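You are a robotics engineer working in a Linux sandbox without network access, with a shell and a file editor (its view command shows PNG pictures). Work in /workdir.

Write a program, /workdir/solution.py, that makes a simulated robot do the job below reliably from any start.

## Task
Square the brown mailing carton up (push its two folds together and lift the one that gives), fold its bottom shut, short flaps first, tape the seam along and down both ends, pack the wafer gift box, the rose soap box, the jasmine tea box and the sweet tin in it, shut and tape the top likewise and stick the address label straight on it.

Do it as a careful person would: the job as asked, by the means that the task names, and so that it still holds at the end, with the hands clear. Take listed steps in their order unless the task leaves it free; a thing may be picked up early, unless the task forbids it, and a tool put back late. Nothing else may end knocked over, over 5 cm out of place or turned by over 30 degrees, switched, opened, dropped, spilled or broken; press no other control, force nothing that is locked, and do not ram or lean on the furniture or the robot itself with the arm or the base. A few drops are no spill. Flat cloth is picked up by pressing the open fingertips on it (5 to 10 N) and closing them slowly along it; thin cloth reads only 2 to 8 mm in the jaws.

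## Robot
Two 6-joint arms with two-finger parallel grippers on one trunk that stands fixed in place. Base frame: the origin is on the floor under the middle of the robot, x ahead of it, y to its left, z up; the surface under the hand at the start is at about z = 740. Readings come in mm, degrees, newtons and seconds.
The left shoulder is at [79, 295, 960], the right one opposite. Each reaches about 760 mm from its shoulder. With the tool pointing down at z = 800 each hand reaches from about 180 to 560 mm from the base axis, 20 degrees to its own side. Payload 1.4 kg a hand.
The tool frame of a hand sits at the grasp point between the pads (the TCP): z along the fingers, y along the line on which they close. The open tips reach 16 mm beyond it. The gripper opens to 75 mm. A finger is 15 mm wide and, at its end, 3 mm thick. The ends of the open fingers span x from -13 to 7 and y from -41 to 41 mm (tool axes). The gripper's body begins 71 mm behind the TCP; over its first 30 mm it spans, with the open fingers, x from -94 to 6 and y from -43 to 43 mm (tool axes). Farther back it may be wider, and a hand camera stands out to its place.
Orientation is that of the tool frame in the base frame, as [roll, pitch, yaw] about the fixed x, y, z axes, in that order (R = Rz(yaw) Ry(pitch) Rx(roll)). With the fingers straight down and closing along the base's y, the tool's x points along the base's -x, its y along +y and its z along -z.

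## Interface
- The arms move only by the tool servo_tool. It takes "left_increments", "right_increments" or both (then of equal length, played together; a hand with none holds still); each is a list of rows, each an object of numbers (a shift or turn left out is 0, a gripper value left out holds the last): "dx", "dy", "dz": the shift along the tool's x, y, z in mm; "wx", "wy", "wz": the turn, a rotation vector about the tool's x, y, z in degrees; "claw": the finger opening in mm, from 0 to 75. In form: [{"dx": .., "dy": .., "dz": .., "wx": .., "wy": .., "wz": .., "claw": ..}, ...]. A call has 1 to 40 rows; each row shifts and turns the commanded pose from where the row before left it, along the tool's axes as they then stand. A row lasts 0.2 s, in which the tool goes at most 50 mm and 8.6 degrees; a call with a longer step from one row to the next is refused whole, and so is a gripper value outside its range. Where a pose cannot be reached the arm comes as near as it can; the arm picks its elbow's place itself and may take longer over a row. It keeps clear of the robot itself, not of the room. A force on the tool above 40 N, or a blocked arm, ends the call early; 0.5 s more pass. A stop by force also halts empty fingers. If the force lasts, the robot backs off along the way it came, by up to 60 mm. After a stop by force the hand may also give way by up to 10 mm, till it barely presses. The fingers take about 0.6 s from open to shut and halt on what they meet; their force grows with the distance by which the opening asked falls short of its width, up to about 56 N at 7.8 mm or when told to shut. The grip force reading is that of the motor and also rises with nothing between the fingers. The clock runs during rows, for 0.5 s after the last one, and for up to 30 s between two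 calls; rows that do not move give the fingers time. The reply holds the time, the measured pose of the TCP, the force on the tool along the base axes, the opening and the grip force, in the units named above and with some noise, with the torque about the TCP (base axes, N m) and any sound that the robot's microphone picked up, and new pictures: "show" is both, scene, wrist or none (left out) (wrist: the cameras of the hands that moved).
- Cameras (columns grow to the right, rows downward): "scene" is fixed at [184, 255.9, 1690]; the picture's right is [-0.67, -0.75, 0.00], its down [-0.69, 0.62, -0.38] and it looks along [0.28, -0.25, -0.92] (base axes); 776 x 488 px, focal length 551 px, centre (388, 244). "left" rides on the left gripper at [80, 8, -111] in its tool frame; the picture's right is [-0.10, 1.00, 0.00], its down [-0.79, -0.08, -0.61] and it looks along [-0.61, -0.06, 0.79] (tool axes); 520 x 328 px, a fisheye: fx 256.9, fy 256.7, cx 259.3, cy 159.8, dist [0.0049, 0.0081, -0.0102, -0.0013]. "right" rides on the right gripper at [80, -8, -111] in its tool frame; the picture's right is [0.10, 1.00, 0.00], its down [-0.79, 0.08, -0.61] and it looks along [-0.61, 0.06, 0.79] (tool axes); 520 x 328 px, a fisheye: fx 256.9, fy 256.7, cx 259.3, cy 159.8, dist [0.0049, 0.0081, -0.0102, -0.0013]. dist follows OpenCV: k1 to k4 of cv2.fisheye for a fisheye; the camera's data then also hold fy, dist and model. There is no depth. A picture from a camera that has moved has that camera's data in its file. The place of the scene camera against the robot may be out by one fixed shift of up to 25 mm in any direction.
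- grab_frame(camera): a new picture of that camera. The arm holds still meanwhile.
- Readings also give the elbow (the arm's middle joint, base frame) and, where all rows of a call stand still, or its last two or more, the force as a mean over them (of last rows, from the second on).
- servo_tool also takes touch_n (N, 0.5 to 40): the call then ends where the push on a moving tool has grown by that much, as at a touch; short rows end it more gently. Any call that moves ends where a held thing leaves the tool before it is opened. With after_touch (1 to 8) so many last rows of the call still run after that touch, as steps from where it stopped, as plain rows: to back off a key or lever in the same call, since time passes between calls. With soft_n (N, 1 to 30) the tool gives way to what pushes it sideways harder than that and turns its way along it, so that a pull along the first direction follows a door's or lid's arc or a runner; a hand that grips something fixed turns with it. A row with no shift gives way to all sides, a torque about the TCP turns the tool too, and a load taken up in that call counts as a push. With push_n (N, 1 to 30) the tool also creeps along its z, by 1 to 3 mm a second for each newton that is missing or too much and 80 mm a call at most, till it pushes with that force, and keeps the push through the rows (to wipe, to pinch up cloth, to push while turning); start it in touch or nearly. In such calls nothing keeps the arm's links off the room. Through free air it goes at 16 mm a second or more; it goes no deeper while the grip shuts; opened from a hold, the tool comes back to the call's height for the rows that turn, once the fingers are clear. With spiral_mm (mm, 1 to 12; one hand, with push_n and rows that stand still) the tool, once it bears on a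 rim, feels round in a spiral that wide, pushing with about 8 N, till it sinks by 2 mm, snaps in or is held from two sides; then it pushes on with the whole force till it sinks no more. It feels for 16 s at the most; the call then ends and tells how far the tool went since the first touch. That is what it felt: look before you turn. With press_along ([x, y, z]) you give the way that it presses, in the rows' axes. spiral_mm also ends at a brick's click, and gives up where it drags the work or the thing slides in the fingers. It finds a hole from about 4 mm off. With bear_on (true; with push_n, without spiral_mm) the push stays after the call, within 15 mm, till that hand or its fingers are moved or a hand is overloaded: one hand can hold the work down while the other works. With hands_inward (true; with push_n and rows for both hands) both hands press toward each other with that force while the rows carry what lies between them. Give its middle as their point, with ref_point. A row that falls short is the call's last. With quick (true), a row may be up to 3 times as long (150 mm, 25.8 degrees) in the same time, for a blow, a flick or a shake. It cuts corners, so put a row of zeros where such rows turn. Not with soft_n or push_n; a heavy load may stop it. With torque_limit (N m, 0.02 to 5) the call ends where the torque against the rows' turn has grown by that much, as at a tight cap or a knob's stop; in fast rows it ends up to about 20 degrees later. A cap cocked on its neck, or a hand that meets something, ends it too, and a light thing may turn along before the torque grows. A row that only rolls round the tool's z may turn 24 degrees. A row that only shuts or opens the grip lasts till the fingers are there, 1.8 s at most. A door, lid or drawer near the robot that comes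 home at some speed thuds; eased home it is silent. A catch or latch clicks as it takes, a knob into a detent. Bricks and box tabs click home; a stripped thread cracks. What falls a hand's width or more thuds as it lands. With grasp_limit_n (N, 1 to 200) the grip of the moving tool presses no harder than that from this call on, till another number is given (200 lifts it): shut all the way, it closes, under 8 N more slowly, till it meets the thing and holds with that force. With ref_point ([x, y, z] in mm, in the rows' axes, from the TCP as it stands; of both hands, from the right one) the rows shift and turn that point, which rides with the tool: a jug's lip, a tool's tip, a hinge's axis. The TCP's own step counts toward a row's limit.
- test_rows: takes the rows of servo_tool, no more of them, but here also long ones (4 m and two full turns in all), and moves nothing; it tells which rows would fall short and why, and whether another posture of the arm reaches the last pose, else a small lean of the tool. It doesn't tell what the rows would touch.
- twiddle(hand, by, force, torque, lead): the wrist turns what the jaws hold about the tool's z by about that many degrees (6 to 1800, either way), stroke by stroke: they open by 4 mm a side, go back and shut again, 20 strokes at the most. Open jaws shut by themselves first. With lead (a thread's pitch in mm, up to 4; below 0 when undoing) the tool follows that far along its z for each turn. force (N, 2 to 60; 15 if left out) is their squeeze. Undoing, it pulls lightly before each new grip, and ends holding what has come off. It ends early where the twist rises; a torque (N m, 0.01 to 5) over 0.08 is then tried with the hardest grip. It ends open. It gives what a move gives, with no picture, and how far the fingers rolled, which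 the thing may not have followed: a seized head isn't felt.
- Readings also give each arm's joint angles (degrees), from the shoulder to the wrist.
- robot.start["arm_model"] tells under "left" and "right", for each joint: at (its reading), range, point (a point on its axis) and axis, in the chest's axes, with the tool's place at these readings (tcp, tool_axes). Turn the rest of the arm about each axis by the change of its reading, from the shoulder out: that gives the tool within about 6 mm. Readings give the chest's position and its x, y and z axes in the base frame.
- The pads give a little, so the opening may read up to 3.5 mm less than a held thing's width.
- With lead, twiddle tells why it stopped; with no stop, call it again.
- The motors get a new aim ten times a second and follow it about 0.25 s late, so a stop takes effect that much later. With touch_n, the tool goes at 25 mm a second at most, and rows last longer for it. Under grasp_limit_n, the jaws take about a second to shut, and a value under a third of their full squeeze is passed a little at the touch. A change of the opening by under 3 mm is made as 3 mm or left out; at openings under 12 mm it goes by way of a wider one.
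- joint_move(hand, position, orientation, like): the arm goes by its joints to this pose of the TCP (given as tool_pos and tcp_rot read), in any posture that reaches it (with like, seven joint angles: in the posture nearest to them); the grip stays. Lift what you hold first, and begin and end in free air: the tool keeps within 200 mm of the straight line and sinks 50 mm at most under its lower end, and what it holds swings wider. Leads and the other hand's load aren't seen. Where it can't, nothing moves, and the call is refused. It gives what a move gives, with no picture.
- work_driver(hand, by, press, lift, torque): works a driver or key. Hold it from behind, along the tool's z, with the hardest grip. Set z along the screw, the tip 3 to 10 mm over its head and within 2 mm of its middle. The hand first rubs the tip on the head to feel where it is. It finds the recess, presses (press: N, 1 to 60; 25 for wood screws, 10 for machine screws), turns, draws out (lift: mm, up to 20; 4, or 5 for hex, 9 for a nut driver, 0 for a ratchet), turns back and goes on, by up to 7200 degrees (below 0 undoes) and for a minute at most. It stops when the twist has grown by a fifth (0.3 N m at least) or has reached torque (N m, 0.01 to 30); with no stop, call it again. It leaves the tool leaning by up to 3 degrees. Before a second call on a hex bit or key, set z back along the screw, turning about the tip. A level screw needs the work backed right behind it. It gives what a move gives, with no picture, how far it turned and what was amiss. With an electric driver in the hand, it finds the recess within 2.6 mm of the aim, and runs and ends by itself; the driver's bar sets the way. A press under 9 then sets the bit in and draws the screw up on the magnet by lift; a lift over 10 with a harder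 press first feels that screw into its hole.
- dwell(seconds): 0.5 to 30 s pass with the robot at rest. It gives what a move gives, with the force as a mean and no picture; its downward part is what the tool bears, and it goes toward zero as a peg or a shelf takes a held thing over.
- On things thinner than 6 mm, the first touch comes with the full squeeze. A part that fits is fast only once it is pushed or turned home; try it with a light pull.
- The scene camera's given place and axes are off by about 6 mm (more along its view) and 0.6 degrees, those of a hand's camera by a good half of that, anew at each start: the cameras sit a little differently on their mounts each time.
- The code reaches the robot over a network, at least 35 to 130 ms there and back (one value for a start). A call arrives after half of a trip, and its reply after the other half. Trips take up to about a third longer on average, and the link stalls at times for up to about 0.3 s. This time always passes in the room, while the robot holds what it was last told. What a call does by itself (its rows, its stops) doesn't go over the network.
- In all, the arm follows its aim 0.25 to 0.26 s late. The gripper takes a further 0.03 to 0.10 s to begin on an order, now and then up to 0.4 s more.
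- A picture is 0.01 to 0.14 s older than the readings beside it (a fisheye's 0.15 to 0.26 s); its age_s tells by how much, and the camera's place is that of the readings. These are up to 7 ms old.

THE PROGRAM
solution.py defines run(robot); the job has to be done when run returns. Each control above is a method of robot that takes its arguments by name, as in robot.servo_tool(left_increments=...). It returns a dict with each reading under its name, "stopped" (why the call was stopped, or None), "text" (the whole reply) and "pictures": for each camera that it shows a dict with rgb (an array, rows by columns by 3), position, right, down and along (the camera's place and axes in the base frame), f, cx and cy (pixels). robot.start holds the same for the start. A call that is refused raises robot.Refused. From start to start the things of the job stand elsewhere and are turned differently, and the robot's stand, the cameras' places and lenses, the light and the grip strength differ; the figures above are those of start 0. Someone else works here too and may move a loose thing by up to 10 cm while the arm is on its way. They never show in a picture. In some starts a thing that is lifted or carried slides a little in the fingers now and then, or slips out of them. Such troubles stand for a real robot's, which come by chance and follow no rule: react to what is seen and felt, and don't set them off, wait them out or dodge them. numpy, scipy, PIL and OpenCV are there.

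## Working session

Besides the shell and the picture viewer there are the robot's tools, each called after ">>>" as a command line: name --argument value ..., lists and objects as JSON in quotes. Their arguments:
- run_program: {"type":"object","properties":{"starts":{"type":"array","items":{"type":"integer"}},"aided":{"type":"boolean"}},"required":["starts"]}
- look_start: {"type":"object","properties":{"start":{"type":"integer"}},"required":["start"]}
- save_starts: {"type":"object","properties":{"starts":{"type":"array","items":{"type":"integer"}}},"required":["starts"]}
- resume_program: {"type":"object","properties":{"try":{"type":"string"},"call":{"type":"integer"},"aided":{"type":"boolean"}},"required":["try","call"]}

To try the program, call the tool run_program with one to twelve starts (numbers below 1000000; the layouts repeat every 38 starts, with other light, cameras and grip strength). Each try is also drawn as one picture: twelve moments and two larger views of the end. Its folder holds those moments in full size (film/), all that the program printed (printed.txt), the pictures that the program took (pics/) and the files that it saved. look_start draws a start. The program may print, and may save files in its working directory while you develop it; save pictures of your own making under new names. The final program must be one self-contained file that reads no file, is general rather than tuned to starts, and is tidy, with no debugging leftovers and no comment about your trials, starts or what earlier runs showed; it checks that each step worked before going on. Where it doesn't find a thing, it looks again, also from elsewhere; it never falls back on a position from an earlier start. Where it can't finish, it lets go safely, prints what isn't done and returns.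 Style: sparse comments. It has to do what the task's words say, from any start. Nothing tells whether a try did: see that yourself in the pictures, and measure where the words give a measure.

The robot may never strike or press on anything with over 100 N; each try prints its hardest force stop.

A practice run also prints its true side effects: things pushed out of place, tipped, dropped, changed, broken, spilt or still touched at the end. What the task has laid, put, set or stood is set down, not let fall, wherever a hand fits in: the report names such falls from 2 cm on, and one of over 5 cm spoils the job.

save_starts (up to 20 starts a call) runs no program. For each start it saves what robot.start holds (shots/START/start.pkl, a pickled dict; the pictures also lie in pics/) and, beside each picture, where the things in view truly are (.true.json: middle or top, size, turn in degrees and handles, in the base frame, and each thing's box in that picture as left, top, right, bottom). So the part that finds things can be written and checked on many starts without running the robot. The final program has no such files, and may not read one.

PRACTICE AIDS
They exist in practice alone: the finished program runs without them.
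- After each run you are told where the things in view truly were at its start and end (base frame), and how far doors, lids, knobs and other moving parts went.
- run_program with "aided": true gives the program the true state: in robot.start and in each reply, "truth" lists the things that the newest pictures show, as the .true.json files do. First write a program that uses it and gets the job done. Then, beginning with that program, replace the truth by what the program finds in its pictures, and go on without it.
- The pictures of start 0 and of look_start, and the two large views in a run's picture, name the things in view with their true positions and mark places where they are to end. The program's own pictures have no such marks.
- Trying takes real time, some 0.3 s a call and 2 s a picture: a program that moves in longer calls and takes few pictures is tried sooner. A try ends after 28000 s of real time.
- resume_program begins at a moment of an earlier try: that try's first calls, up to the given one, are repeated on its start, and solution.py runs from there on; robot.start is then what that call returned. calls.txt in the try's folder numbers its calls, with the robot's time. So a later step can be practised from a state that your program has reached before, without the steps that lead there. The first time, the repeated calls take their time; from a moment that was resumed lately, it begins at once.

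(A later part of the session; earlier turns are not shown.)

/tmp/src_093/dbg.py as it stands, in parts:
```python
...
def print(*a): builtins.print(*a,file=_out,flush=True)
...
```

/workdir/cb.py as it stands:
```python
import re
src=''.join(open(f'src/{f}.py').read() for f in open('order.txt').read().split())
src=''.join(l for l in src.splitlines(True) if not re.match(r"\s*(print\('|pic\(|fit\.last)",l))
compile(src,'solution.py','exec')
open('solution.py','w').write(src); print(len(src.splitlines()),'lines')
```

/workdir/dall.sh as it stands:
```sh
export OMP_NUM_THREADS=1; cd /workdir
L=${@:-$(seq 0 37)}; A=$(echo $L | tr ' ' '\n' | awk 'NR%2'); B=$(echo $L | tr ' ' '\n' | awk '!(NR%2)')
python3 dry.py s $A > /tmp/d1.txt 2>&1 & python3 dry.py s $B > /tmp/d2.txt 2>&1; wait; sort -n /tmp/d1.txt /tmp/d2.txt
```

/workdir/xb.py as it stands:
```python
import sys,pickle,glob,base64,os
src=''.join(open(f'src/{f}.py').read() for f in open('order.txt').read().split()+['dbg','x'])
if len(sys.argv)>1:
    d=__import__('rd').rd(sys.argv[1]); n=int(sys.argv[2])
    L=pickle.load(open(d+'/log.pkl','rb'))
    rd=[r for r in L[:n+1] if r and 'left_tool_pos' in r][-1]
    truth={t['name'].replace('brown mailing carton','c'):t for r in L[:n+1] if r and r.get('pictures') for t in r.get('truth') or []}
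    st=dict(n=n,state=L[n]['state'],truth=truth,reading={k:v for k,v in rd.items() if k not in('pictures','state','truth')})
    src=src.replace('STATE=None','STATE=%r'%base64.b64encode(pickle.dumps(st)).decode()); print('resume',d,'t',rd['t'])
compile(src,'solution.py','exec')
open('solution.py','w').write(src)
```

```bash
cd /workdir && sed -n 1370,1830p solution.py
```

```text
# ---------------------------------------------------------------- making up the carton

WORK_YAW = 20
LOOSE = (8, 10, 10, 10, 10)
FOLDS = ((0, 0, 0, 0), (0, 85, 0, 85), (0, 85, 0, 0), (0, 0, 0, 85), (0, 85, 0, 35), (0, 35, 0, 85),
         (35, 88, 0, 88), (0, 88, 45, 88), (45, 88, 45, 88))
FLAT_MIDDLE = vec(0, -HALF_W, 0)


def shut_carton(end):
    """It is given better odds, since a tape's edges look like those of half-open flaps."""
    shape = carton_shape(end, (90,) * 4, (2, 6, 1, 6, 1))
    shape.odds = 1.6
    return shape


class Folder(Bench):
    """Erects the carton, folds its flaps and turns it."""

    flat_spot = doubted = None

    def find_spot(self):
        """A place within good reach of both hands where the carton can be turned round."""
        circle = rz(np.arange(0, 360, 15))[:, :, 0]

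        def rate(p):
            room = min(self.elbow_room(p[None], "flat carton", *LIES) - 135, self.eyes.on_table(p + 90 * circle))
            stretch = max(norm(p[:2] - (60, 300)) - 545, 0)
            crowd = sum(self.room.gap(p[None], 135, self.room.solids.keys() - {name}) < 0 for name in GOODS)
            off_middle = norm((p[:2] - (410, -50)) * (1, 0.6))
            return np.interp(room, (-100, 0, 12, 35), (-400, 0, 12, 19)) - 3 * crowd - 0.12 * off_middle - 0.2 * stretch

        x, y, _ = max(vec(*product(range(330, 500, 10), range(-260, 80, 10), [TABLE])), key=rate)
        self.spot = placed(x, y, np.interp(y, (-150, -80), (0, WORK_YAW)))

    def find_flat_spot(self):
        """A place for the flat carton where both hands get at its folds. The way there is kept free."""
        F = self.eyes.places["flat carton"]
        things = {name: self.footprint(name, T) for name, T in self.eyes.places.items() if name != "flat carton"}

        def needed(G):
            return [block(G, (-30, -325, -50), (100, 210, 50))] + [
                block(blend(F, G, s), (-127, -255, -50), (127, 105, 50)) for s in (0.5, 1)]

        def cost(G):
            blocks = needed(G)
            gaps = {name: min(block_gap(b, points).min() for b in blocks) for name, points in things.items()}
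            overhang = -self.eyes.on_table(apply(G, [(-75, 125, 0), (-75, -275, 0)]))
            overlap = max(0, overhang, 5 - gaps["feeder"], 5 - gaps.get("leaflet", 5))
            return (norm((apply(G, FLAT_MIDDLE) - (405, -70, TABLE)) * (1, 0.6, 1)) + 3 * abs(heading(G))
                    + 30 * sum(gaps[name] < 0 for name in GOODS) + 20 * overlap)

        grid = product(range(315, 481, 15), range(-310, 31, 20), (0, -8, 8, -16))
        self.flat_spot = min((placed(*p) @ pose(-FLAT_MIDDLE) for p in grid), key=cost)
        if cost(F) < cost(self.flat_spot) + 45:
            self.flat_spot = F
        behind_carton = block(pose(self.spot[:3, 3]), (0, -65, -50), (180, 55, 50))
        self.reserved = needed(self.flat_spot) + [behind_carton]

    def slide_flat(self):
        """Drags the flat carton to its place under the fingertips."""
        arms = self.arms

        def paths(option):
            x, (y, spread), leans = option
            ways = {}
            for h, lean in zip(HANDS, leans):
                finger = tips(FLAT_MIDDLE + (x, y + spread * SIDE[h], 10), down(0, lean, -20 * SIDE[h]))
                T = blend(F, self.flat_spot, np.linspace(0, 1, 6)) @ finger
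                way = (T[-1] - T[0])[:3, 3]
                way /= max(norm(way), 10)
                ways[h] = np.array([raised(T[0], 45), raised(T[0], 6), pressing(h, T[0], -5 * UP),
                                    *(pressing(h, shifted(P, 7 * way), 2.5 * way - 5 * UP) for P in T),
                                    pressing(h, T[-1], -4 * UP), raised(T[-1], 45)])
            return ways

        for _ in range(4):
            self.park(*HANDS)
            F = self.look("flat carton")
            if near(F @ pose(FLAT_MIDDLE), self.flat_spot @ pose(FLAT_MIDDLE), 12, 4):
                return
            ways = paths(choose(product((0, 40, 80, -40, 105), ((0, 95), (60, 95), (-60, 95), (90, 70)), ((8, 8), (25, 25), (18, -5))),
                                lambda o: arms.ease_both(paths(o), ("table", "flat carton"), 0), "slide the carton"))
            for h in HANDS:
                arms.travel(h, ways[h][0], claw=0)
            for part in (np.s_[1:3], np.s_[3:-2], np.s_[-2:]):
                arms.move({h: ways[h][part] for h in HANDS}, speed=60, rest=1)
            self.note("flat carton", self.flat_spot)
        self.park(*HANDS)
        self.look("flat carton")

    def packing_spot(self):
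        """The work spot, with the carton's long side facing the right shoulder."""
        x, y = self.spot[:2, 3]
        return placed(x, y, atan(y + 300, x - 60) - 3)

    def carton(self, *shapes):
        """Looks at the carton with the hands out of the way."""
        self.note("carton", self.eyes.places["carton"], *shapes)
        self.park(*HANDS)
        return self.look("carton")

    def confirm(self):
        """Makes sure that the carton is still there when the hands arrive. A full look since the last doubt overrules this one."""
        S = self.eyes.places["carton"]
        if self.eyes.carton_moved() and (self.doubted is None or not near(S, self.doubted, 8, 4)):
            self.doubted = S
            raise Trouble("the carton is not where it was")

    def let_go(self):
        """Leaves room for flaps that spring up."""
        if "carton" in self.eyes.places and self.eyes.shapes["carton"].angles[1] > 70:
            self.room.solids["carton"] += carton_shape(self.eyes.shapes["carton"].end, FOLDS[-1]).blocks(self.eyes.places["carton"])
        super().let_go()

    def flaps(self, end):
        """How far the far, left, near and right flaps are folded in."""
        shape = self.eyes.shapes["carton"]
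        self.carton(shape, shut_carton(end), *(carton_shape(end, a, LOOSE, shape.angles[0]) for a in FOLDS))
        return self.eyes.shapes["carton"].angles[1:]

    def square_up(self):
        """The carton only gives if the fingertips push level with its creases, so the jaws are opened to suit."""
        arms = self.arms
        fold = {LEFT: HALF_L, RIGHT: -HALF_L - 2 * HALF_W}
        crease = {LEFT: 3.5, RIGHT: 8.0}
        level = dict.fromkeys(HANDS, 0.0)
        slide = np.clip(self.flat_spot[1, 3] + 230, 0, 70)

        def opening(h, style):
            return max(crease[h] / sin(style[1]) - 6, 0)

        def finger(h, style, inward, z=0, angle=0):
            (x, roll, lean), r, late = style, opening(h, style) / 2 + 3, max(angle - 30, 0) / 60
            inward, roll = inward + SIDE[h] * slide * late, roll + (38 - roll) * late
            if h == RIGHT:
                inward, z = inward + 2 * HALF_W * (1 - cos(angle)), z + 2 * HALF_W * sin(angle) - angle / 6
            elif late:
                z += 4
            at = (x, fold[h] - SIDE[h] * (inward - r * cos(roll)), level[h] + z + r * sin(roll))
            return F @ tips(at, down(0, lean * late, -SIDE[h] * roll))

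        def pushing(h, inward, angle, force):
            T = finger(h, style[h], inward, 0, angle)
            return pressing(h, T, -SIDE[h] * force * F[:3, 1] - 2 * UP * (angle <= 30 * (h == LEFT)))

        def rate(h, style):
            poses = [finger(h, style, -14), finger(h, style, 5), finger(h, style, 0, 0, 90)]
            room = arms.ease(h, poses, ("table", "flat carton"), opening(h, style), other=False)
            return min(room, 8) - 0.1 * abs(style[1] - 22) - 0.05 * abs(style[2])

        def styles(x):
            return {h: max(product([x], (16, 22, 30), (0, 15, -15)), key=lambda s: rate(h, s)) for h in HANDS}

        def span():
            return (arms.at(LEFT) - arms.at(RIGHT))[:3, 3] @ F[:3, 1]

        if "carton" in self.eyes.places:
            return True
        for _ in range(4):
            F = planned = self.eyes.places["flat carton"]
            style = choose(map(styles, (0, 15, -15, 30, -30)), lambda s: min(rate(h, s[h]) for h in HANDS), "get at the folds", 4)
            for h in HANDS:
                arms.travel(h, finger(h, style[h], -14, 60), claw=opening(h, style[h]), rest=1)
            F = self.look("flat carton")
            if near(F, planned, 15, 5) and all(near(arms.aim[h], finger(h, style[h], -14, 60), 40, 10) for h in HANDS):
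                break
        arms.move({h: [finger(h, style[h], -14, z) for z in (50, 12)] for h in HANDS})
        arms.move({h: pressing(h, finger(h, style[h], -14, -2), -3 * UP) for h in HANDS}, speed=40, rest=1)
        level = {h: (arms.at(h) - finger(h, style[h], 0))[2, 3] for h in HANDS}
        arms.move({h: [pushing(h, 0, 0, 0), pushing(h, 10, 0, 2)] for h in HANDS}, speed=40, rest=1)
        flat = span()
        arms.move({h: [pushing(h, 5, a, n) for a, n in ((10, 5), (22, 9), (30, 13))] for h in HANDS}, speed=70, rest=1)
        if flat - span() < 21:
            arms.move({h: [pushing(h, 0, 0, 0), finger(h, style[h], -14, 60)] for h in HANDS}, speed=70)
            raise Trouble("the carton did not give")
        arms.move({h: [pushing(h, 3, a, n) for a, n in ((45, 8), (60, 5), (75, 4), (90, 3))] for h in HANDS}, speed=70)
        self.forget("flat carton")
        self.reserved = []
        self.note("carton", F @ pose((0, -slide, 0)), carton_shape("lying"))
        self.break_creases(style[RIGHT][0], style[RIGHT][2], level[RIGHT])

    def break_creases(self, x, lean, level):
        """Presses the opened carton over the other way, so that it springs back to square."""
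        arms, F = self.arms, self.eyes.places["carton"]

        def corner(angle, force, above=0):
            roll = np.interp(angle, (90, 135), (35, 14))
            y = -HALF_L - 2 * HALF_W * cos(angle) + 38 - 24 * cos(roll)
            z = level + 2 * BOARD + 2 * HALF_W * sin(angle) - 22 * sin(roll) + above
            return pressing(RIGHT, F @ tips((x, y, z), down(0, lean, roll)), force * (0.25 * sin(angle) ** 4 * F[:3, 1] - UP))

        arms.go(RIGHT, corner(88, 0, 8), claw=44, speed=60, rest=1)
        arms.go(RIGHT, [corner(90, 5), corner(94, 11)], speed=60)
        arms.go(LEFT, shifted(arms.at(LEFT), F[:3, :3] @ vec(0, 45, 50)), speed=80)
        self.note("carton", F, carton_shape("lying", shear=10))
        self.park(LEFT)
        arms.go(RIGHT, [corner(a, n) for a, n in ((108, 11), (122, 10), (135, 9))], speed=70, rest=20)
        arms.go(RIGHT, [corner(a, n) for a, n in ((128, 5), (115, 4), (100, 2), (90, 0))] + [corner(85, 0, 45)], speed=90)
        self.note("carton", F, carton_shape("lying", leeway=(15, 1, 1, 1, 1)))

    def stand_up(self, end):
        """Takes the lying carton by its upper near flap, and stands it on its far end at the work spot."""
        arms, F = self.arms, self.carton()
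        lying, standing = self.eyes.shapes["carton"], carton_shape(end, leeway=(15, 3, 3, 3, 3))
        if lying.end == end:
            return True
        heel = vec(RIM[end] - WALL / 2, 0, 0)
        spot = self.spot if end == "bottom" else self.packing_spot()
        upright = spot @ pose((-OUT_W, 0, 0), ry(90)) @ pose(-heel)
        shear = lying.angles[0]

        def pinch(body, bend, slant, y, out=0):
            z = vec(cos(slant), sin(slant), 0)
            hinge = body @ pose((-WALL / 2, y + 2 * HALF_W * sin(shear), 2 * HALF_W * cos(shear) + 1.5 * BOARD), ry(bend))
            return hinge @ pose((-58 - out, 0, 0), axes(z, np.sign(slant) * np.cross(z, UP)))

        def path(steep, slant, y):
            first, last = pinch(F, steep, slant, y), pinch(upright, 0, slant, y)
            poses = []
            for s, lift in zip((0, 0.15, 0.3, 0.5, 0.7, 0.85, 1), (15, 15, 20, 30, 35, 35, 35)):
                bend = max(steep - 90 * s, 3)
                yaw = s * wrap(heading(spot) - heading(F))
                T = pinch(F @ pose(UP * lift, rz(yaw)) @ about(heel, ry(90 * s)), bend, slant, y)
                T[:2, 3] = blend(first, last, s)[:2, 3]
                poses.append(T)
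            return poses + [last]

        def entry(steep, slant, y):
            T = pose(pinch(F, 0, slant, y)[:3, 3], pinch(F, steep, slant, y)[:3, :3])
            return [shifted(T, F[:3, :3] @ vec(x, 0, z)) for x, z in ((-40, 70), (-40, 16), (-3, 12))]

        def leave(_, slant, y):
            return pose(pinch(upright, -2, slant, y, 42)[:3, 3], pinch(upright, -30, slant, y)[:3, :3])

        def rate(option):
            y, steep, slant, hand = option
            way = steep, -SIDE[hand] * slant, y
            return arms.ease(hand, entry(*way) + path(*way) + [leave(*way)], ("carton",), 60, other=False)

        y, steep, slant, hand = choose(product((0, -20, 20), (25, 35, 45), (45, 32, 58), (RIGHT, LEFT)), rate, "stand the carton up", 4)
        way = steep, -SIDE[hand] * slant, y
        self.make_way(hand, entry(*way) + path(*way))
        arms.travel(hand, entry(*way)[0], claw=60)
        self.confirm()
        arms.go(hand, entry(*way)[1:], speed=70)
        if not 0.8 < arms.grip(hand, 0) < 9:
            arms.go(hand, entry(*way)[::-1], claw=60, speed=70)
            raise Trouble("the flap is not in the fingers")
        self.note("carton", F, lying, standing)
        arms.go(hand, path(*way)[:-1], speed=120, turn=25)
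        arms.go(hand, path(*way)[-1], speed=40, rest=1)
        arms.grip(hand, 55)
        arms.go(hand, leave(*way), speed=120)
        self.note("carton", spot, standing, lying)

    def fold_short(self, end):
        """Both hands pinch the short flaps to square the carton, then push them far enough in that they stay level.
        If the carton slides, one finger comes too near its hinge and lags; both then try again farther along."""
        arms, S = self.arms, self.eyes.places["carton"]
        hinge, deepest = RIM[end] - BOARD, 148 if end == "bottom" else 140
        shear = self.eyes.shapes["carton"].angles[0]

        def finger(h, lean, angle, opening, frame=self.spot, shear=0):
            roll, r = np.interp(angle, (0, 45), (0, 20)), 50
            out = BOARD / 2 + np.interp(opening, (0, 8), (0, BOARD / 2))
            at = (-28, SIDE[h] * (HALF_L - r * sin(angle) + out * cos(angle)) - 28 * sin(shear), hinge + r * cos(angle) + out * sin(angle))
            return frame @ tips(at, down(shear, lean, -SIDE[h] * roll)) @ pose((0, -SIDE[h] * opening / 2, 0))

        def folding(h, angle, force):
            return pressing(h, finger(h, lean, angle, 30, S), force * (S[:3, :3] @ vec(0, -SIDE[h] * cos(angle), -sin(angle))))

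        def above(h, lean):
            return raised(finger(h, lean + 20 * (end == "bottom"), 0, 0, S, shear), 44)

        def rate(lean):
            return arms.ease_both({h: np.array([above(h, lean)] + [finger(h, lean, a, 30) for a in (0, 30, 60, 90, deepest)])
                                   for h in HANDS}, ("carton",), 30)

        lean = choose((10, 15, 20, 25, 30, 0), rate, "fold the short flaps")
        for h in (RIGHT, LEFT):
            arms.travel(h, above(h, lean), claw=70)
        self.confirm()
        arms.move({h: finger(h, lean, 0, 0, S, shear) for h in HANDS}, speed=100)
        arms.move(dict(arms.aim), claw=0)
        if max(map(arms.opening, HANDS)) > 0.8:
            S = self.spot
        arms.move({h: finger(h, lean, 0, 0, S) for h in HANDS}, speed=70, rest=1)
        self.note("carton", S, carton_shape(end, (0, 85, 0, 85), LOOSE))
        arms.move({h: finger(h, lean, 0, 20, S) for h in HANDS}, claw=30, rest=2)
        stages = (8, 4), (18, 8), (35, 9), (60, 8), (90, 7), (115, 7), (135, 7), (deepest, 7)
        for first in (0, 3, 3):
            arms.move({h: [folding(h, *stage) for stage in stages[first:]] for h in HANDS}, speed=50, rest=40)
            lag = (arms.at(RIGHT) - arms.at(LEFT))[2, 3]
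            if abs(lag) < 30:
                break
            S = S @ pose((0, 12 * np.sign(lag), 0))
            arms.move({h: [finger(h, lean, a, 30, S) for a in (100, 45)] for h in HANDS}, speed=100)
        arms.move({h: [finger(h, lean, 100, 30, S), raised(finger(h, lean + 20, 60, 30, S), 80)] for h in HANDS}, speed=120)

    def fold_long(self, end):
        """The long flaps jam on short ones that stand proud, so the right hand keeps those down till the left one
        has turned the far flap well over them. The left hand then steadies the carton, and ends holding both flaps."""
        arms, S = self.arms, self.eyes.places["carton"]
        far, close = (min(a, 58) * (a > 10) for a in self.eyes.shapes["carton"].angles[1::2])
        along = {LEFT: 85, RIGHT: 35}

        def finger(h, angle, roll, opening, r=54, inward=0, downward=0, lean=50):
            x, z = HALF_W - r * sin(angle) + BOARD * cos(angle), RIM[end] + r * cos(angle) + BOARD * sin(angle)
            T = S @ pose((SIDE[h] * x, along[h], z), ry(-roll)) @ tips((-SIDE[h] * opening / 2, 0, 6), down(-90 * SIDE[h], lean))
            return pressing(h, T, S[:3, :3] @ vec(-SIDE[h] * inward, -SIDE[h] * 0.3 * inward, -downward))

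        def folding(angle, roll, opening, force):
            return shifted(finger(LEFT, angle, roll, opening, 54, force * cos(angle), force * sin(angle)), -1.1 * force * S[:3, 1])

        def twisting(lean, angle, inward=0, downward=4.5):
            T = finger(LEFT, angle, angle, BOARD, 52, inward, 0, lean)
            return pressing(LEFT, T, -downward * UP, apply(inv(T) @ S, (0, 60, RIM[end])))

        def astride(h, opening, force):
            T = shifted(finger(h, 90, 0, opening, HALF_W - opening / 2), -15 * S[:3, 1])
            return [raised(T, 16), pressing(h, T, -force * UP)]

        def pushing(lean, far, aim, force, lag=0, opening=30):
            r, way = np.interp(aim, (30, 50, 90), (54, 50, 42)), aim - 0.6 * lag
            return {LEFT: twisting(lean, far, force * cos(way), 1.5),
                    RIGHT: finger(RIGHT, aim, 15, opening, r, force * cos(way), force * sin(way))}

        def push_flat(angle):
            """A flap that stalls is caught on a short flap or on the left finger; the far flap goes down or up to free it."""
            force, lag, stalls = 8.5 - angle / 12, 0, 0
            while angle < 68:
                aim, last = min(angle + 25, 90), angle
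                arms.move(pushing(lean, 60 if stalls % 2 and angle < 42 else 46, aim, force, lag), speed=70, turn=25)
                angle = max(atan(tip(RIGHT, 17)[0] - shift() + HALF_W, tip(RIGHT, 17)[2]) + 6, 0)
                force, lag = min(force + 0.1 * (aim - angle), 13), np.clip(aim - angle, 0, 25)
                stalls += angle < last + 8
                if stalls > 4:
                    raise Trouble("the long flaps jam")
            for far, opening in ((50, 30), (60, 14)):
                arms.move(pushing(lean, far, 90, 10, 0, opening), claw={RIGHT: opening}, speed=70, turn=25)

        def holding(roll):
            return S @ tips([(-32, 0, RIM[end] + 100), (-46, 0, RIM[end] - 14)], down(0, vec(25, 14), roll))

        def rate(option):
            lean, roll = option
            stages = [{LEFT: np.array([twisting(lean, a, 0, 0) for a in (0, 45)]), RIGHT: holding(roll)}]
            return min(arms.ease_both(poses, ("carton",), 30) for poses in stages + [pushing(lean, 55, a, 8) for a in (25, 60, 90)])

        def tip(h, y=0):
            return apply(inv(S) @ arms.at(h), (-2, y, 16)) - RIM[end] * UP

        def shift():
            return tip(LEFT)[0] + 57 * arms.at(LEFT)[2, 1] - HALF_W

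        lean, roll = choose(product((66, 62, 57, 52), (0, 5)), rate, "fold the long flaps", 2)
        pinch, hold = twisting(lean, far, 0, 0), holding(roll)
        arms.travel(LEFT, pinch @ pose(-50 * UP), claw=50 - far / 4)
        self.confirm()
        arms.go(LEFT, pinch, speed=80)
        if not 0.8 < arms.grip(LEFT, 0) < 9:
            raise Trouble("the flap is not in the fingers")
        if max(far, close) < 35:
            arms.go(LEFT, twisting(lean, 0, 0, 0), speed=60, turn=25)
            arms.travel(RIGHT, hold[0], claw=75)
            arms.go(RIGHT, hold[1], speed=120)
            arms.go(LEFT, [twisting(lean, a) for a in (5, 20, 33, 45)], speed=60, turn=25)
            arms.go(RIGHT, hold[0], speed=150)
        else:
            arms.go(LEFT, twisting(lean, 45, 0, 1), speed=60, turn=25)
        if arms.opening(LEFT) > 10:
            arms.go(LEFT, pinch, speed=60, turn=25)
            raise Trouble("the far flap jams")
        arms.travel(RIGHT, raised(finger(RIGHT, 0, 15, BOARD), 45), claw=50)
        arms.go(RIGHT, finger(RIGHT, 0, 15, BOARD), speed=100)
        arms.go(RIGHT, [finger(RIGHT, a, 15, 30) for a in (0, close)], claw=30, speed=30)
        push_flat(close)
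        offset = shift() - tip(RIGHT)[0]
        arms.go(LEFT, [folding(62, 50, 32, 6.5), folding(66, 12, 32, 7)], claw=32, speed=80)
        arms.go(LEFT, [folding(angle, 0, 52, force) for angle, force in ((70, 8), (78, 12), (88, 13))], claw=52, speed=60, rest=10)
        S, level = S @ pose((np.clip(tip(RIGHT)[0] + offset, -20, 10), 0, 0)), tip(RIGHT, 9)[2]
        arms.go(RIGHT, raised(finger(RIGHT, 90, 15, 14, 42), 14), speed=100)
        arms.go(RIGHT, astride(RIGHT, 26, 12), claw=26, speed=80, rest=5)
        proud = tip(RIGHT)[2] - level
        arms.go(LEFT, [raised(finger(LEFT, 90, 0, 52), 8), *astride(LEFT, 46, 14)], claw=46, speed=80, rest=3)
        away = astride(RIGHT, 26, 0)[0]
        arms.go(RIGHT, [away, shifted(away, S[:3, :3] @ vec(0, -70, 50))], speed=100)
        self.note("carton", S, shut_carton(end))
        if abs(tip(LEFT)[2] - 7) > 13 or proud > 7:
            raise Trouble("the long flaps are not down")

    def squeeze(self, middles, leans, half, force, roll, wide=0, hover=70):
        """Both hands' paths for pressing on opposite walls while the middle between them moves."""
        paths = {}
        for h in HANDS:
            def finger(k, out=0):
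                return middles[k] @ tips((0, SIDE[h] * (half + 3 + out), 0), down(0, leans[h][k], -SIDE[h] * roll))

            pressed = [pressing(h, finger(k), -SIDE[h] * force * T[:3, 1]) for k, T in enumerate(middles)]
            paths[h] = np.array([raised(finger(0, 20 + wide), hover), finger(0, 20 + wide), finger(0, 3), *pressed,
                                 finger(-1, 20), raised(finger(-1, 30), 25)])
        return paths

    def carry(self, paths):
        for h in HANDS:
            self.arms.travel(h, paths[h][0], claw=0)
        self.confirm()
        self.arms.move({h: p[1] for h, p in paths.items()}, speed=120)
        self.arms.move({h: p[2:-2] for h, p in paths.items()}, speed=70, turn=30, rest=1)
        self.arms.move({h: p[-2:] for h, p in paths.items()}, speed=120)

    def turn(self, yaw):
        """Turns the carton at the work spot till it heads that way. A squeeze sets it square to the fingers."""
        for _ in range(8):
            S, shape = self.carton(), self.eyes.shapes["carton"]
            height = min(RIM[shape.end] - 30, 135)
            roll, hover = (22, 70) if shape.angles[1] > 70 else (35, 115)
            wanted = wrap(yaw - heading(S) - 30) + 30
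            if abs(wanted) < 12 and near(S, self.spot, 35, 360):
                self.note("carton", S @ pose(R=rz(180 * (cos(yaw) < 0))))
                return True

            def stroke(option):
                _, line, first, last, half, lean = option
                lines = np.linspace(first, last, 8)
                middles = pose(np.linspace(S[:3, 3], self.spot[:3, 3], 8) + height * UP, rz(lines))
                leans = {h: lean[h == RIGHT] - 0.45 * SIDE[h] * lines for h in HANDS}
                return self.squeeze(middles, leans, half, 7, roll, (half + 25) / cos(first - line) - half - 25, hover)

            options = set()
            for quarter, limit, lean in product(range(4), (46, 40, 34, 28, 18), ((8, 8), (15, 25), (25, 15), (30, 38))):
                line = wrap(heading(S) + 90 * quarter)
                first, last = np.clip((line, line + wanted), -limit, limit)
                miss = abs(line + wanted - last)
                if abs(first - line) < (36 if quarter % 2 else 28) and miss < max(abs(wanted) - 10, 8):
                    options.add((miss + 0.1 * abs(line) + sum(lean), line, first, last, OUT_W if quarter % 2 else OUT_L, lean))
            option = choose(sorted(options), lambda o: self.arms.ease_both(stroke(o), ("carton",), 0), "turn the carton", 3)
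            self.carry(stroke(option))
            self.note("carton", pose(self.spot[:3, 3], rz(option[3] - option[1]) @ S[:3, :3]))
        raise Trouble("the carton will not turn")

    def tip_over(self):
        """Lifts the carton by the near top corners of its ends, so that it swings, and lays it on its far side."""
        self.carton()
        if self.eyes.shapes["carton"].end != "bottom":
            return True
        self.turn(WORK_YAW)
        S = self.eyes.places["carton"]
        outcomes = carton_shape("tipped"), carton_shape("top"), shut_carton("bottom")
        pivot, edge = vec(-56, 0, 146), vec(OUT_W, 0, 0)
        tilts, lifts = vec(0, 8, 20, 35, 50, 62, 75, 90), (0, 3, 6, 10, 10, 2, 0, 0)

        def swing(option):
            leans, yaw, back = option
            goal = pose(self.spot[:3, 3], rz(yaw)) @ pose((-back, 0, 0))
            middles = [blend(S, goal, min(tilt / 50, 1)) @ pose(apply(about(edge, ry(tilt)), pivot) + lift * UP)
                       for tilt, lift in zip(tilts, lifts)]
            leans = dict.fromkeys(HANDS, np.interp(tilts, (0, 50, 90), leans))
            return self.squeeze(middles, leans, OUT_L, 9, 28), goal @ pose((OUT_W + HALF_TUBE, 0, 0))
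```

```bash
cd /workdir && sed -n 1830,2280p solution.py
```

```text
            return self.squeeze(middles, leans, OUT_L, 9, 28), goal @ pose((OUT_W + HALF_TUBE, 0, 0))

        paths, lying = swing(choose(product(((30, -10, 0), (25, 0, 10), (20, 10, 20)), (15, 0, -15, -30), (170,)),
                                    lambda o: self.arms.ease_both(swing(o)[0], ("carton",), 0), "turn the carton over"))
        self.note("carton", S, *outcomes[::-1])
        self.carry(paths)
        self.note("carton", lying, *outcomes)


# ---------------------------------------------------------------- taping

TAPING_GRIP = pose(HANDLE, down(180, -20))
ROLL_FACE = drum(ROLL, 55, 54, 55, "tape", **TOP_ONLY)
PRESS, DRAG = 7.5, 1.0
TINT = 0.025


def gun_at(S, x, y, z, angle):
    """The gun upright over the seam with its roller's middle at x, y, z and its handle raised by angle."""
    return S @ pose((x, y, z), rx(angle) @ vec((0, 0, -1), (-1, 0, 0), (0, 1, 0))) @ pose(-ROLLER)


def slid_grip(along, across, turn):
    """The taping grip once the gun has slid in the fingers."""
    return inv(pose((along, across, 0)) @ about(HANDLE, ry(turn))) @ TAPING_GRIP


class Taper(Folder):
    """Works the tape gun with the right hand, while the left one holds the carton."""

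    misses, aside, first_seat = 0, 0, None

    def gun_cost(self, T):
        """How badly the gun lies here for the grip that taping needs."""
        return worry(self.grip_ease("gun", RIGHT, raised(T @ TAPING_GRIP, 8)), 10) / 4 + worry(self.out_of_way("gun", T), 0)

    def return_gun(self):
        def cost(T):
            miss = inv(self.homes["gun"]) @ T
            return np.where((norm(miss[:, :3, 3]) < 20) & (miss[:, 0, 0] > cos(10)), 0, np.inf)

        if "gun" in self.homes:
            self.look_round()
            self.bring("gun", cost)
        return True

    def take_gun(self):
        for _ in range(4):
            if self.eyes.shapes["gun"].tipped is None and self.gun_cost(self.eyes.places["gun"]) < np.inf:
                if self.pick("gun", RIGHT, TAPING_GRIP, lift=0):
                    self.first_seat = self.gun_seat()
                    return self.arms.go(RIGHT, raised(self.arms.aim[RIGHT], 60), speed=100)
        raise Trouble("the tape gun cannot be taken where it lies")

    def gun_seat(self):
        """How the gun sits in the fingers, going by its roll as the hand's camera sees it."""
        view, tool = self.eyes.view(RIGHT), self.arms.at(RIGHT)
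        view.clear[:] = 1
        x, count, share = fit([view], [ROLL_FACE], lambda x: (tool @ inv(slid_grip(*x)))[None],
                              (0, 0, 0), (8, 2, 12), (32, 16, 8, 5, 3, 2))
        return x if count > 7 and share > 0.7 else np.full(3, np.nan)

    def allow_for_slide(self):
        slide = self.gun_seat() - self.first_seat
        if np.isfinite(slide).all():
            self.arms.load[RIGHT].update(SHAPES["gun"].load(slid_grip(*slide)))

    def roller(self, y, z, angle=88, inward=0, downward=0):
        S, grip = self.eyes.places["carton"], self.arms.load[RIGHT]["grip"]
        T = gun_at(S, self.aside, y, z, angle) @ grip
        return pressing(RIGHT, T, inward * S[:3, 1] - downward * UP, apply(inv(grip), ROLLER))

    def roller_at(self):
        return apply(inv(self.eyes.places["carton"]) @ self.arms.at(RIGHT) @ inv(self.arms.load[RIGHT]["grip"]), ROLLER)

    def roll(self, path, speed=50, **options):
        """Leads the gun along, and counts how often the tape is heard to run."""
        self.arms.go(RIGHT, path, speed=speed, **options)
        return (self.arms.reading.get("heard") or "").count("rip")

    def cut(self, y, top):
        self.roll([self.roller(y, top + 12, 95), self.roller(y - 60, top + 105, 105)], 150)
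        if "snap" not in (self.arms.reading.get("heard") or ""):
            self.roll(self.roller(y - 120, top + 105, 105), 150)

    def tack(self, end):
        """A short strip holds the flaps shut, which frees the left hand. Till it takes, the aim goes to either side in turn."""
        arms, top = self.arms, RIM[end] + 14
        self.take_gun()
        for aside, press in ((1, PRESS + 0.5), (-11, PRESS + 1.5), (12, PRESS + 2.5)):
            self.aside = aside
            arms.travel(RIGHT, self.roller(-97, top + 45))
            self.allow_for_slide()
            runs = self.roll([self.roller(-97, top + 5), self.roller(-97, top, 88, 0, press)], rest=1)
            runs += self.roll([self.roller(y, top, 88, DRAG, press) for y in (-80, -55, -30)])
            self.cut(-30, top)
            if runs >= 2:
                return arms.go(LEFT, shifted(arms.at(LEFT), 60 * UP + 40 * self.eyes.places["carton"][:3, 1]), speed=100)
        raise Trouble("the tape did not take")

    def tape(self, end):
        """Runs a strip up the right end and along the seam, while the left hand braces the other end."""
        arms, S = self.arms, self.eyes.places["carton"]
        rim, top, wall = RIM[end], RIM[end] + 14, -OUT_L - 12

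        def brace(lean, out=0, above=0):
            return S @ tips((0, OUT_L + out - 30 * cos(25), rim + BOARD + above - 30 * sin(25)), down(0, lean, -25))

        def both(*stages, **options):
            arms.move({RIGHT: [self.roller(y, z, 92, n) for y, z, n in stages],
                       LEFT: [pressing(LEFT, brace(lean), -9 * UP - 0.7 * n * S[:3, 1]) for y, z, n in stages]}, **options)

        if not arms.load[RIGHT]:
            self.take_gun()
        self.aside = (1, 1, 1, -10, 11)[self.misses % 5]
        arms.travel(RIGHT, self.roller(wall - 35, rim - 20, 92))
        lean = choose((0, 12, 24), lambda l: arms.ease(LEFT, [brace(l), brace(l, 14, 50)], ("carton",), 60), "brace the carton")
        arms.travel(LEFT, brace(lean, 14, 50), claw=60)
        self.allow_for_slide()
        self.confirm()
        self.misses += 1
        arms.move({LEFT: [brace(lean, 14, 5), pressing(LEFT, brace(lean, 8), -5 * UP)],
                   RIGHT: self.roller(wall - 20, rim - 68, 92)}, speed=70)
        both((wall - 4, rim - 68, 0), (wall, rim - 68, 5.5), speed=60, rest=1)
        both(*[(wall, z, 5.5) for z in (rim - 48, rim - 28, rim - 6)], speed=40)
        edge = self.roller_at()[1] + 4
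        both((edge - 8, rim + 2, 3), (edge - 4, top + 12, DRAG), (edge + 6, top + 12, DRAG), speed=60, rest=1)
        self.roll([self.roller(edge + 6, top, 88, DRAG, n) for n in (0, PRESS)], 80)
        if self.roller_at()[2] < top - 12:
            raise Trouble("the roller did not get over the edge")
        along = self.roll([self.roller(y, top, 88, DRAG, PRESS) for y in (-70, -35, -10)])
        arms.go(LEFT, [brace(lean, 8), brace(lean, 20, 50)], speed=100)
        self.park(LEFT)
        along += self.roll([self.roller(y, top, 88, DRAG, PRESS) for y in (25, 60, edge + 200)])
        self.cut(edge + 200, top)
        if along > 2:
            self.misses = 0
        self.put(RIGHT, arms.load[RIGHT]["taken"])

    def taped(self, end):
        """Whether tape shows all down the right end, along the seam and down the left end. It is redder than the card."""
        def redness(view, track, xs):
            px = view.project(apply(self.eyes.places["carton"], vec(*track)[:, None] + np.outer(xs, (1, 0, 0))))
            seen = sample(view.clear, px)
            rgb = (sample(view.rgb, px) * seen[..., None]).sum(1) + 1e-6
            return np.where(seen.mean(1) > 0.2, np.log(rgb[:, 0] / rgb[:, 1]), np.nan)

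        walls, seam = dict.fromkeys(HANDS, np.nan), np.nan
        for h in HANDS:
            track = [(0, SIDE[h] * OUT_L, RIM[end] - d) for d in (44, 33, 22, 11)] + [(0, y, RIM[end] + BOARD) for y in range(-99, 100, 18)]
            for place in (PARKED, *BESIDE):
                self.park(h, place=place)
                view = self.eyes.view(h)
                excess = redness(view, track, range(-14, 15, 2)) - redness(view, track, np.r_[-56:-33:3, 35:57:3])
                walls[h], seam = np.fmax(walls[h], excess[:4]), np.fmax(seam, excess[4:])
                if np.all(walls[h] > TINT) or np.all(walls[h][1:] < TINT):
                    break
        return np.all(walls[RIGHT] > TINT), np.all(seam > 2 * TINT), np.all(walls[LEFT] > TINT)

    def seal(self, end):
        """Does what comes next toward shutting and taping the upper end."""
        flaps = self.flaps(end)
        if min(flaps[1::2]) < 50 and max(flaps[::2]) < 25:
            if not near(self.eyes.places["carton"], self.spot, 50, 35):
                self.turn(heading(self.spot))
            return self.fold_short(end)
        shut = min(flaps[::2]) > 75
        right, seam, left = self.taped(end) if shut else (False,) * 3
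        right = right and not self.misses
        if right and seam and left:
            return True
        self.look_round()
        self.turn(WORK_YAW + 180 * (right and not left))
        if self.bring("gun", self.gun_cost):
            self.turn(WORK_YAW)
        if not shut:
            self.fold_long(end)
            self.tack(end)
            if abs(self.aside) > 5:
                return self.put(RIGHT, self.arms.load[RIGHT]["taken"])
        self.tape(end)


# ---------------------------------------------------------------- packing

# Side (left, right), and how far along the seam the good and the fingers are from the carton's middle.
SLOTS = {"wafer gift box": (1, 50, 43), "rose soap box": (-1, 64, 48),
         "jasmine tea box": (1, 58, 46), "sweet tin": (-1, 48, 48)}


class Packer(Taper):
    """Puts the goods into the open carton with the right hand, whose wrist only fits in along the far wall."""

    def packing_grip(self, name, yaw):
        """The hand only fits into the carton with its camera's side raised."""
        _, middle, fingers = SLOTS[name]
        return pose(R=rz(yaw)) @ tips((middle - fingers, 0, GOODS[name][2] - 15), down(0, -fingers / 2.05))

    def packing_eases(self, name, T):
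        return self.grip_ease(name, RIGHT, T[..., None, :, :] @ self.packing_grip(name, LIES[name][0].turns))

    def good_cost(self, name, T):
        """How badly a good lies here for being taken straight into the carton."""
        return worry(self.packing_eases(name, T).max(-1))

    def way_in(self, name):
        """From above the carton's middle, where the flaps leave most room, down to the good's place."""
        def path(tilt):
            side, y, _ = SLOTS[name]
            x, y, z, roll = vec((tilt, y - 20, 205, tilt), (tilt, y - 17, 150, 0.7 * tilt), (5, y - 10, 100, 4),
                                (24, y - 5, 72, 17), (36, y, 54, 20), (36, y, 17, 22)).T
            return self.eyes.places["carton"] @ pose(np.c_[x, side * y, z], ry(-roll)) @ self.packing_grip(name, -90 * side)

        return choose(map(path, (8, 14, 20)), lambda way: self.arms.ease(RIGHT, way, ("carton",)), "reach into the carton")

    def inside(self, name):
        """Whether a patch of the good's colour shows in the carton, from afar or else from above either end."""
        points = apply(self.eyes.places["carton"], np.mgrid[-70:71:5, -100:101:5, 35:36].T[0])
        for slot in (None, *list(SLOTS)[:2]):
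            if slot:
                self.arms.travel(RIGHT, self.way_in(slot)[0], claw=75, rest=1)
            shown = self.eyes.view(RIGHT if slot else "scene").evidence(GOODS[name][3], points)
            if ndimage.uniform_filter(shown, 5, mode="constant").max() > 0.65:
                return True
        self.park(RIGHT)
        return False

    def pack(self, name):
        arms = self.arms
        self.look_round()
        if name not in self.eyes.places:
            self.carton()
            if self.inside(name):
                return True
            self.look(name)
        self.bring(name, lambda T: self.good_cost(name, T))
        self.turn(heading(self.packing_spot()))
        path, eases = self.way_in(name), self.packing_eases(name, self.eyes.places[name])
        if eases.max() < -4 or not self.pick(name, RIGHT, self.packing_grip(name, LIES[name][0].turns[eases.argmax()])):
            return False
        arms.travel(RIGHT, path[0])
        self.confirm()
        with suppress(Trouble):
            arms.go(RIGHT, path[1:-1], speed=90)
            arms.go(RIGHT, path[-1], speed=60, rest=1)
        height = arms.at(RIGHT)[2, 3]
        if height < path[-1, 2, 3] + 48:
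            arms.load[RIGHT] = None
            arms.grip(RIGHT, GOODS[name][1] + 7)
        arms.go(RIGHT, [T for T in path[:0:-1] if T[2, 3] > height + 5] + [path[0]], speed=120)
        if arms.load[RIGHT]:
            raise Trouble("the %s does not go in" % name)


# ---------------------------------------------------------------- labelling
# A label's frame lies in its middle, with x along it and away from the end that is gripped.

LABEL_ON_FEEDER = pose((-26, 0, 75.5))
TAB, GAPE = 38.0, 58.0
LABEL = slab((-57.5, -38.5, -1), (57.5, 38.5, 0), "white", **TOP_ONLY)
LABEL_BEYOND_TAB = slab((-TAB / 2, -38.5, -1), (57.5, 38.5, 0), "white", only=(0, 1, 2), **TOP_ONLY)


def label_grip(tilt, slant, side, twist=0, share=1):
    """The fingers at the free corner on that side, which the lower one has bent up by a share of the tilt."""
    bend, lean = tilt * share, 50 + (tilt - 50) * share
    corner = vec(-TAB / 2 - TAB * cos(bend), side * (38 - 12 * share), TAB * sin(bend))
    R = rz(side * twist * (share - 1)) @ ry(lean - 90)
    return pose(corner, R) @ tips((GAPE / 2 * (1 - share), 0, -19), down(90 * side, slant))


class Labeller(Packer):
    """Takes the label from its feeder with the left hand, and sticks it on along the seam."""

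    label_pressed = False

    def label_place(self):
        return self.eyes.places["carton"] @ pose((-18, 0, RIM["top"] + BOARD), rz(-90))

    def laying(self, slant, side):
        """The hand's way while the label settles from its far end on. Held by a corner, it hangs a little askew."""
        aim = self.label_place() @ pose((0, 3 * side, 0), rz(1.5 * side))
        return [aim @ pose((50 * (1 - cos(a)), 0, 2 * TAB * sin(a) + z)) @ label_grip(45, slant, side)
                for a, z in ((52, 45), (52, 5), (35, 0), (18, 0), (0, -2))]

    def label_near(self, L):
        """By how much the label lies off this place in x, y and angle, or None if it does not lie there."""
        views = [self.eyes.view(camera) for camera in ("scene", *HANDS)]
        off, count, share = fit(views, [LABEL], lambda x: (L @ pose((x[0], x[1], 1), rz(x[2])))[None], (0, 0, 0), (25, 25, 15))
        return off if count > 15 and share > 0.55 else None

    def label_hold(self, slant, side):
        """The slant and the shift at which the label is seen to sit in the fingers, or None."""
        def place(x):
            return (self.arms.at(LEFT) @ inv(label_grip(x[1], x[0], side) @ pose(x[2:])))[None]

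        views = [self.eyes.view(camera) for camera in ("scene", RIGHT)]
        x, count, share = fit(views, [LABEL_BEYOND_TAB], place, (slant, -10, 0, 0, 0), (20, 12, 8, 8, 8))
        return (x[0], x[2:] * (1, 0.7, 0.5)) if count > 15 and share > 0.65 else None

    def take_label(self):
        arms = self.arms

        def way(L, *style):
            under = raised(label_grip(*style, 0), -10)
            before, bending = under @ pose(-28 * UP), [label_grip(*style, share) for share in (0, 0.35, 0.7, 1)]
            return L @ np.array([raised(before, 40), before, under, *bending, shifted(bending[-1], (15, 0, 90))])

        def plan(L):
            def rate(style):
                return min(arms.ease(LEFT, way(L, *style)[:5], ("feeder",), GAPE), arms.ease(LEFT, way(L, *style)[5:], ("feeder",), 15),
                           arms.ease(LEFT, self.laying(*style[1:3]), ("carton",), 0) + 5)

            styles = product((20, 35, 50, 65), (55, 68, 80), (-15, -30), (-1, 1))
            return choose([(tilt, slant, side, twist) for twist, tilt, slant, side in styles], rate, "take the label", 10)

        L = self.look("feeder") @ LABEL_ON_FEEDER
        if self.label_near(L) is None:
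            raise Trouble("the label is not on its feeder")
        for _ in range(4):
            style = plan(L)
            arms.travel(LEFT, way(L, *style)[0], claw=GAPE, rest=1)
            L = self.look("feeder", ("scene", LEFT)) @ LABEL_ON_FEEDER
            above, before, *path, lifted = way(L, *style)
            if near(above, arms.aim[LEFT], 25, 20):
                break
        arms.settle(LEFT, before)
        path = shifted(np.array(path), (arms.aim[LEFT] - before)[:3, 3] * 0.7)
        arms.go(LEFT, path[:2], speed=50)
        for T, share in zip(path[2:], (0.65, 0.3)):
            arms.go(LEFT, T, speed=50, turn=25, claw=GAPE * share)
        arms.go(LEFT, path[-1], claw=0, rest=4, grasp_limit_n=7)
        arms.grip(LEFT, 0, grasp_limit_n=200)
        arms.go(LEFT, lifted, speed=50)
        sheet = apply(inv(label_grip(0, *style[1:3])), list(product((-15, 15, 40), (-20, 20), [0])))
        arms.load[LEFT] = dict(name="label", balls=np.c_[sheet, np.full(6, 22)], weight=0, middle=(0, 0, 0), width=0, hold=style[1:3])

    def dab(self, x, y=0, force=6):
        T = self.label_place() @ tips((x, y, 0), down(90, 8, 22))
        return [raised(T, 14), pressing(RIGHT, T, -force * UP)]

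    def lay_label(self):
        """The glue holds on to the finger too, so the right hand keeps the label down while the left one lets go."""
        arms, L, (slant, side) = self.arms, self.label_place(), self.arms.load[LEFT]["hold"]
        arms.travel(LEFT, self.laying(slant, side)[0], rest=3)
        self.confirm()
        hold = self.label_hold(slant, side)
        if hold is None:
            self.park(LEFT)
            if self.label_near(self.eyes.places["feeder"] @ LABEL_ON_FEEDER) is not None:
                arms.load[LEFT] = None
                raise Trouble("the label did not come off its feeder")
        slant, shift = hold or (slant, (0, 0, 0))
        path = self.laying(slant, side) @ pose(shift)
        arms.travel(LEFT, path[0])
        arms.go(LEFT, path[1:], speed=50, rest=1)
        arms.load[LEFT] = None
        arms.travel(RIGHT, raised(self.dab(22)[0], 25), claw=0)
        arms.go(RIGHT, self.dab(22, 0, 10), speed=60, rest=1)
        arms.grip(LEFT, 14)
        arms.go(LEFT, [shifted(path[-1], L[:3, :3] @ vec(x, 0, z)) for x, z in ((-25, -6), (-70, 0))], speed=40)
        arms.go(LEFT, raised(arms.aim[LEFT], 50))
        arms.go(RIGHT, self.dab(22)[0], speed=80)

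    def press_label(self, off=(0, 0)):
        spots = [(47, 0), (9, 0), (-9, 0), (-28, 0), (-46, 0), *product((-42, 0, 42), (-25, 25))]
        self.arms.travel(RIGHT, raised(self.dab(*spots[0])[0], 10), claw=0)
        for spot in spots:
            above, pressed = self.dab(*np.add(spot, off[:2]))
            self.arms.go(RIGHT, [above, pressed, pressed, pressed, pressed, above], speed=80)
        self.arms.go(RIGHT, raised(above, 40))
        self.label_pressed = True

    def label(self):
        self.turn(WORK_YAW + 11)
        off = None if self.arms.load[LEFT] else self.label_near(self.label_place())
        if off is None:
            if not self.arms.load[LEFT]:
                self.take_label()
            self.lay_label()
            self.press_label()
        elif not self.label_pressed:
            self.press_label(off)
        elif abs(off[2]) > 6:
            raise Trouble("the label is askew")
        else:
            return True


# ---------------------------------------------------------------- the job

class Job(Labeller):
    """Each step looks first, and gives True once nothing is left for it to do."""

    def make_room(self):
        def cost(T):
            later = self.gun_cost(T) if name == "gun" else self.good_cost(name, T)
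            return worry(self.out_of_way(name, T), 0) + np.minimum(later, 0.6)

        for name in LIES.keys() - self.eyes.places.keys():
            self.look(name)
        self.find_spot()
        self.find_flat_spot()
        for name in LIES:
            if self.eyes.shapes[name].tipped is not None or self.out_of_way(name, self.eyes.places[name]) < -2:
                self.bring(name, cost)
        self.slide_flat()
        return True

    def change_sides(self):
        return self.turn(heading(self.packing_spot()) + 180)

    def clear_off(self):
        self.park(*HANDS)
        return True

    def steps(self):
        packing = [("packing the " + name, self.pack, name) for name in GOODS]
        return [("finding the things", self.survey), ("making room", self.make_room),
                ("squaring the carton up", self.square_up), ("standing it on end", self.stand_up, "bottom"),
                ("shutting and taping its bottom", self.seal, "bottom"),
                ("turning it over", self.tip_over), ("standing it on its bottom", self.stand_up, "top"),
                *packing[:2], ("turning it round", self.change_sides), *packing[2:],
                ("shutting and taping its top", self.seal, "top"), ("sticking the label on", self.label),
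                ("putting the tape gun back", self.return_gun), ("taking the hands away", self.clear_off)]

    def finish(self, what, step, *args):
        for _ in range(14):
            try:
                if step(*args):
                    return True
            except Exception as trouble:
                print("While %s: %s." % (what, trouble))
                self.let_go()
        return False


def run(robot):
    job = Job(robot)
    steps = job.steps()
    while steps and job.finish(*steps[0]):
        del steps[0]
    if steps:
        job.let_go()
        print("Not done: %s." % ", ".join(step[0] for step in steps))
```

```bash
cd /workdir && export OMP_NUM_THREADS=1 && python3 xb.py && FAST=1 sh dall.sh 3 35 0 12 ; python3 cb.py && cp solution.py /tmp/solution_094.py && cp -r src /tmp/src_094 && python3 -c "
import random
used=set(range(48))|set(range(100,193))|{57,198,231,269,347,1231,2650,2655,3854,3915,4810,5539,5779,7365}
r=random.SystemRandom(); out=[]
while len(out)<12:
    s=r.randrange(400,99999)
    if s not in used and s%38 not in [o%38 for o in out]: out.append(s)
print(out,[o%38 for o in out])"
```

```text
0 spot [410. -50.] steps 16 |
3 spot [ 380. -120.] steps 16 |   slide the carton -1.3 (40 (90 70 |  ease left -1: spare 14 at 0 [-46 63 48 50 110 0]; feeder -3 at [ 8 26 |
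12 spot [450. -90.] steps 16 |  shift jasmine tea box left drag cost 10.5 [675 2] -38 -> [695 105] -5 |
35 spot [410. -50.] steps 16 |
2274 lines
[33863, 77430, 91368, 50568, 76602, 48933, 23515, 67579, 73152, 84366, 58542, 8369] [5, 24, 16, 28, 32, 27, 31, 15, 2, 6, 22, 9]
```

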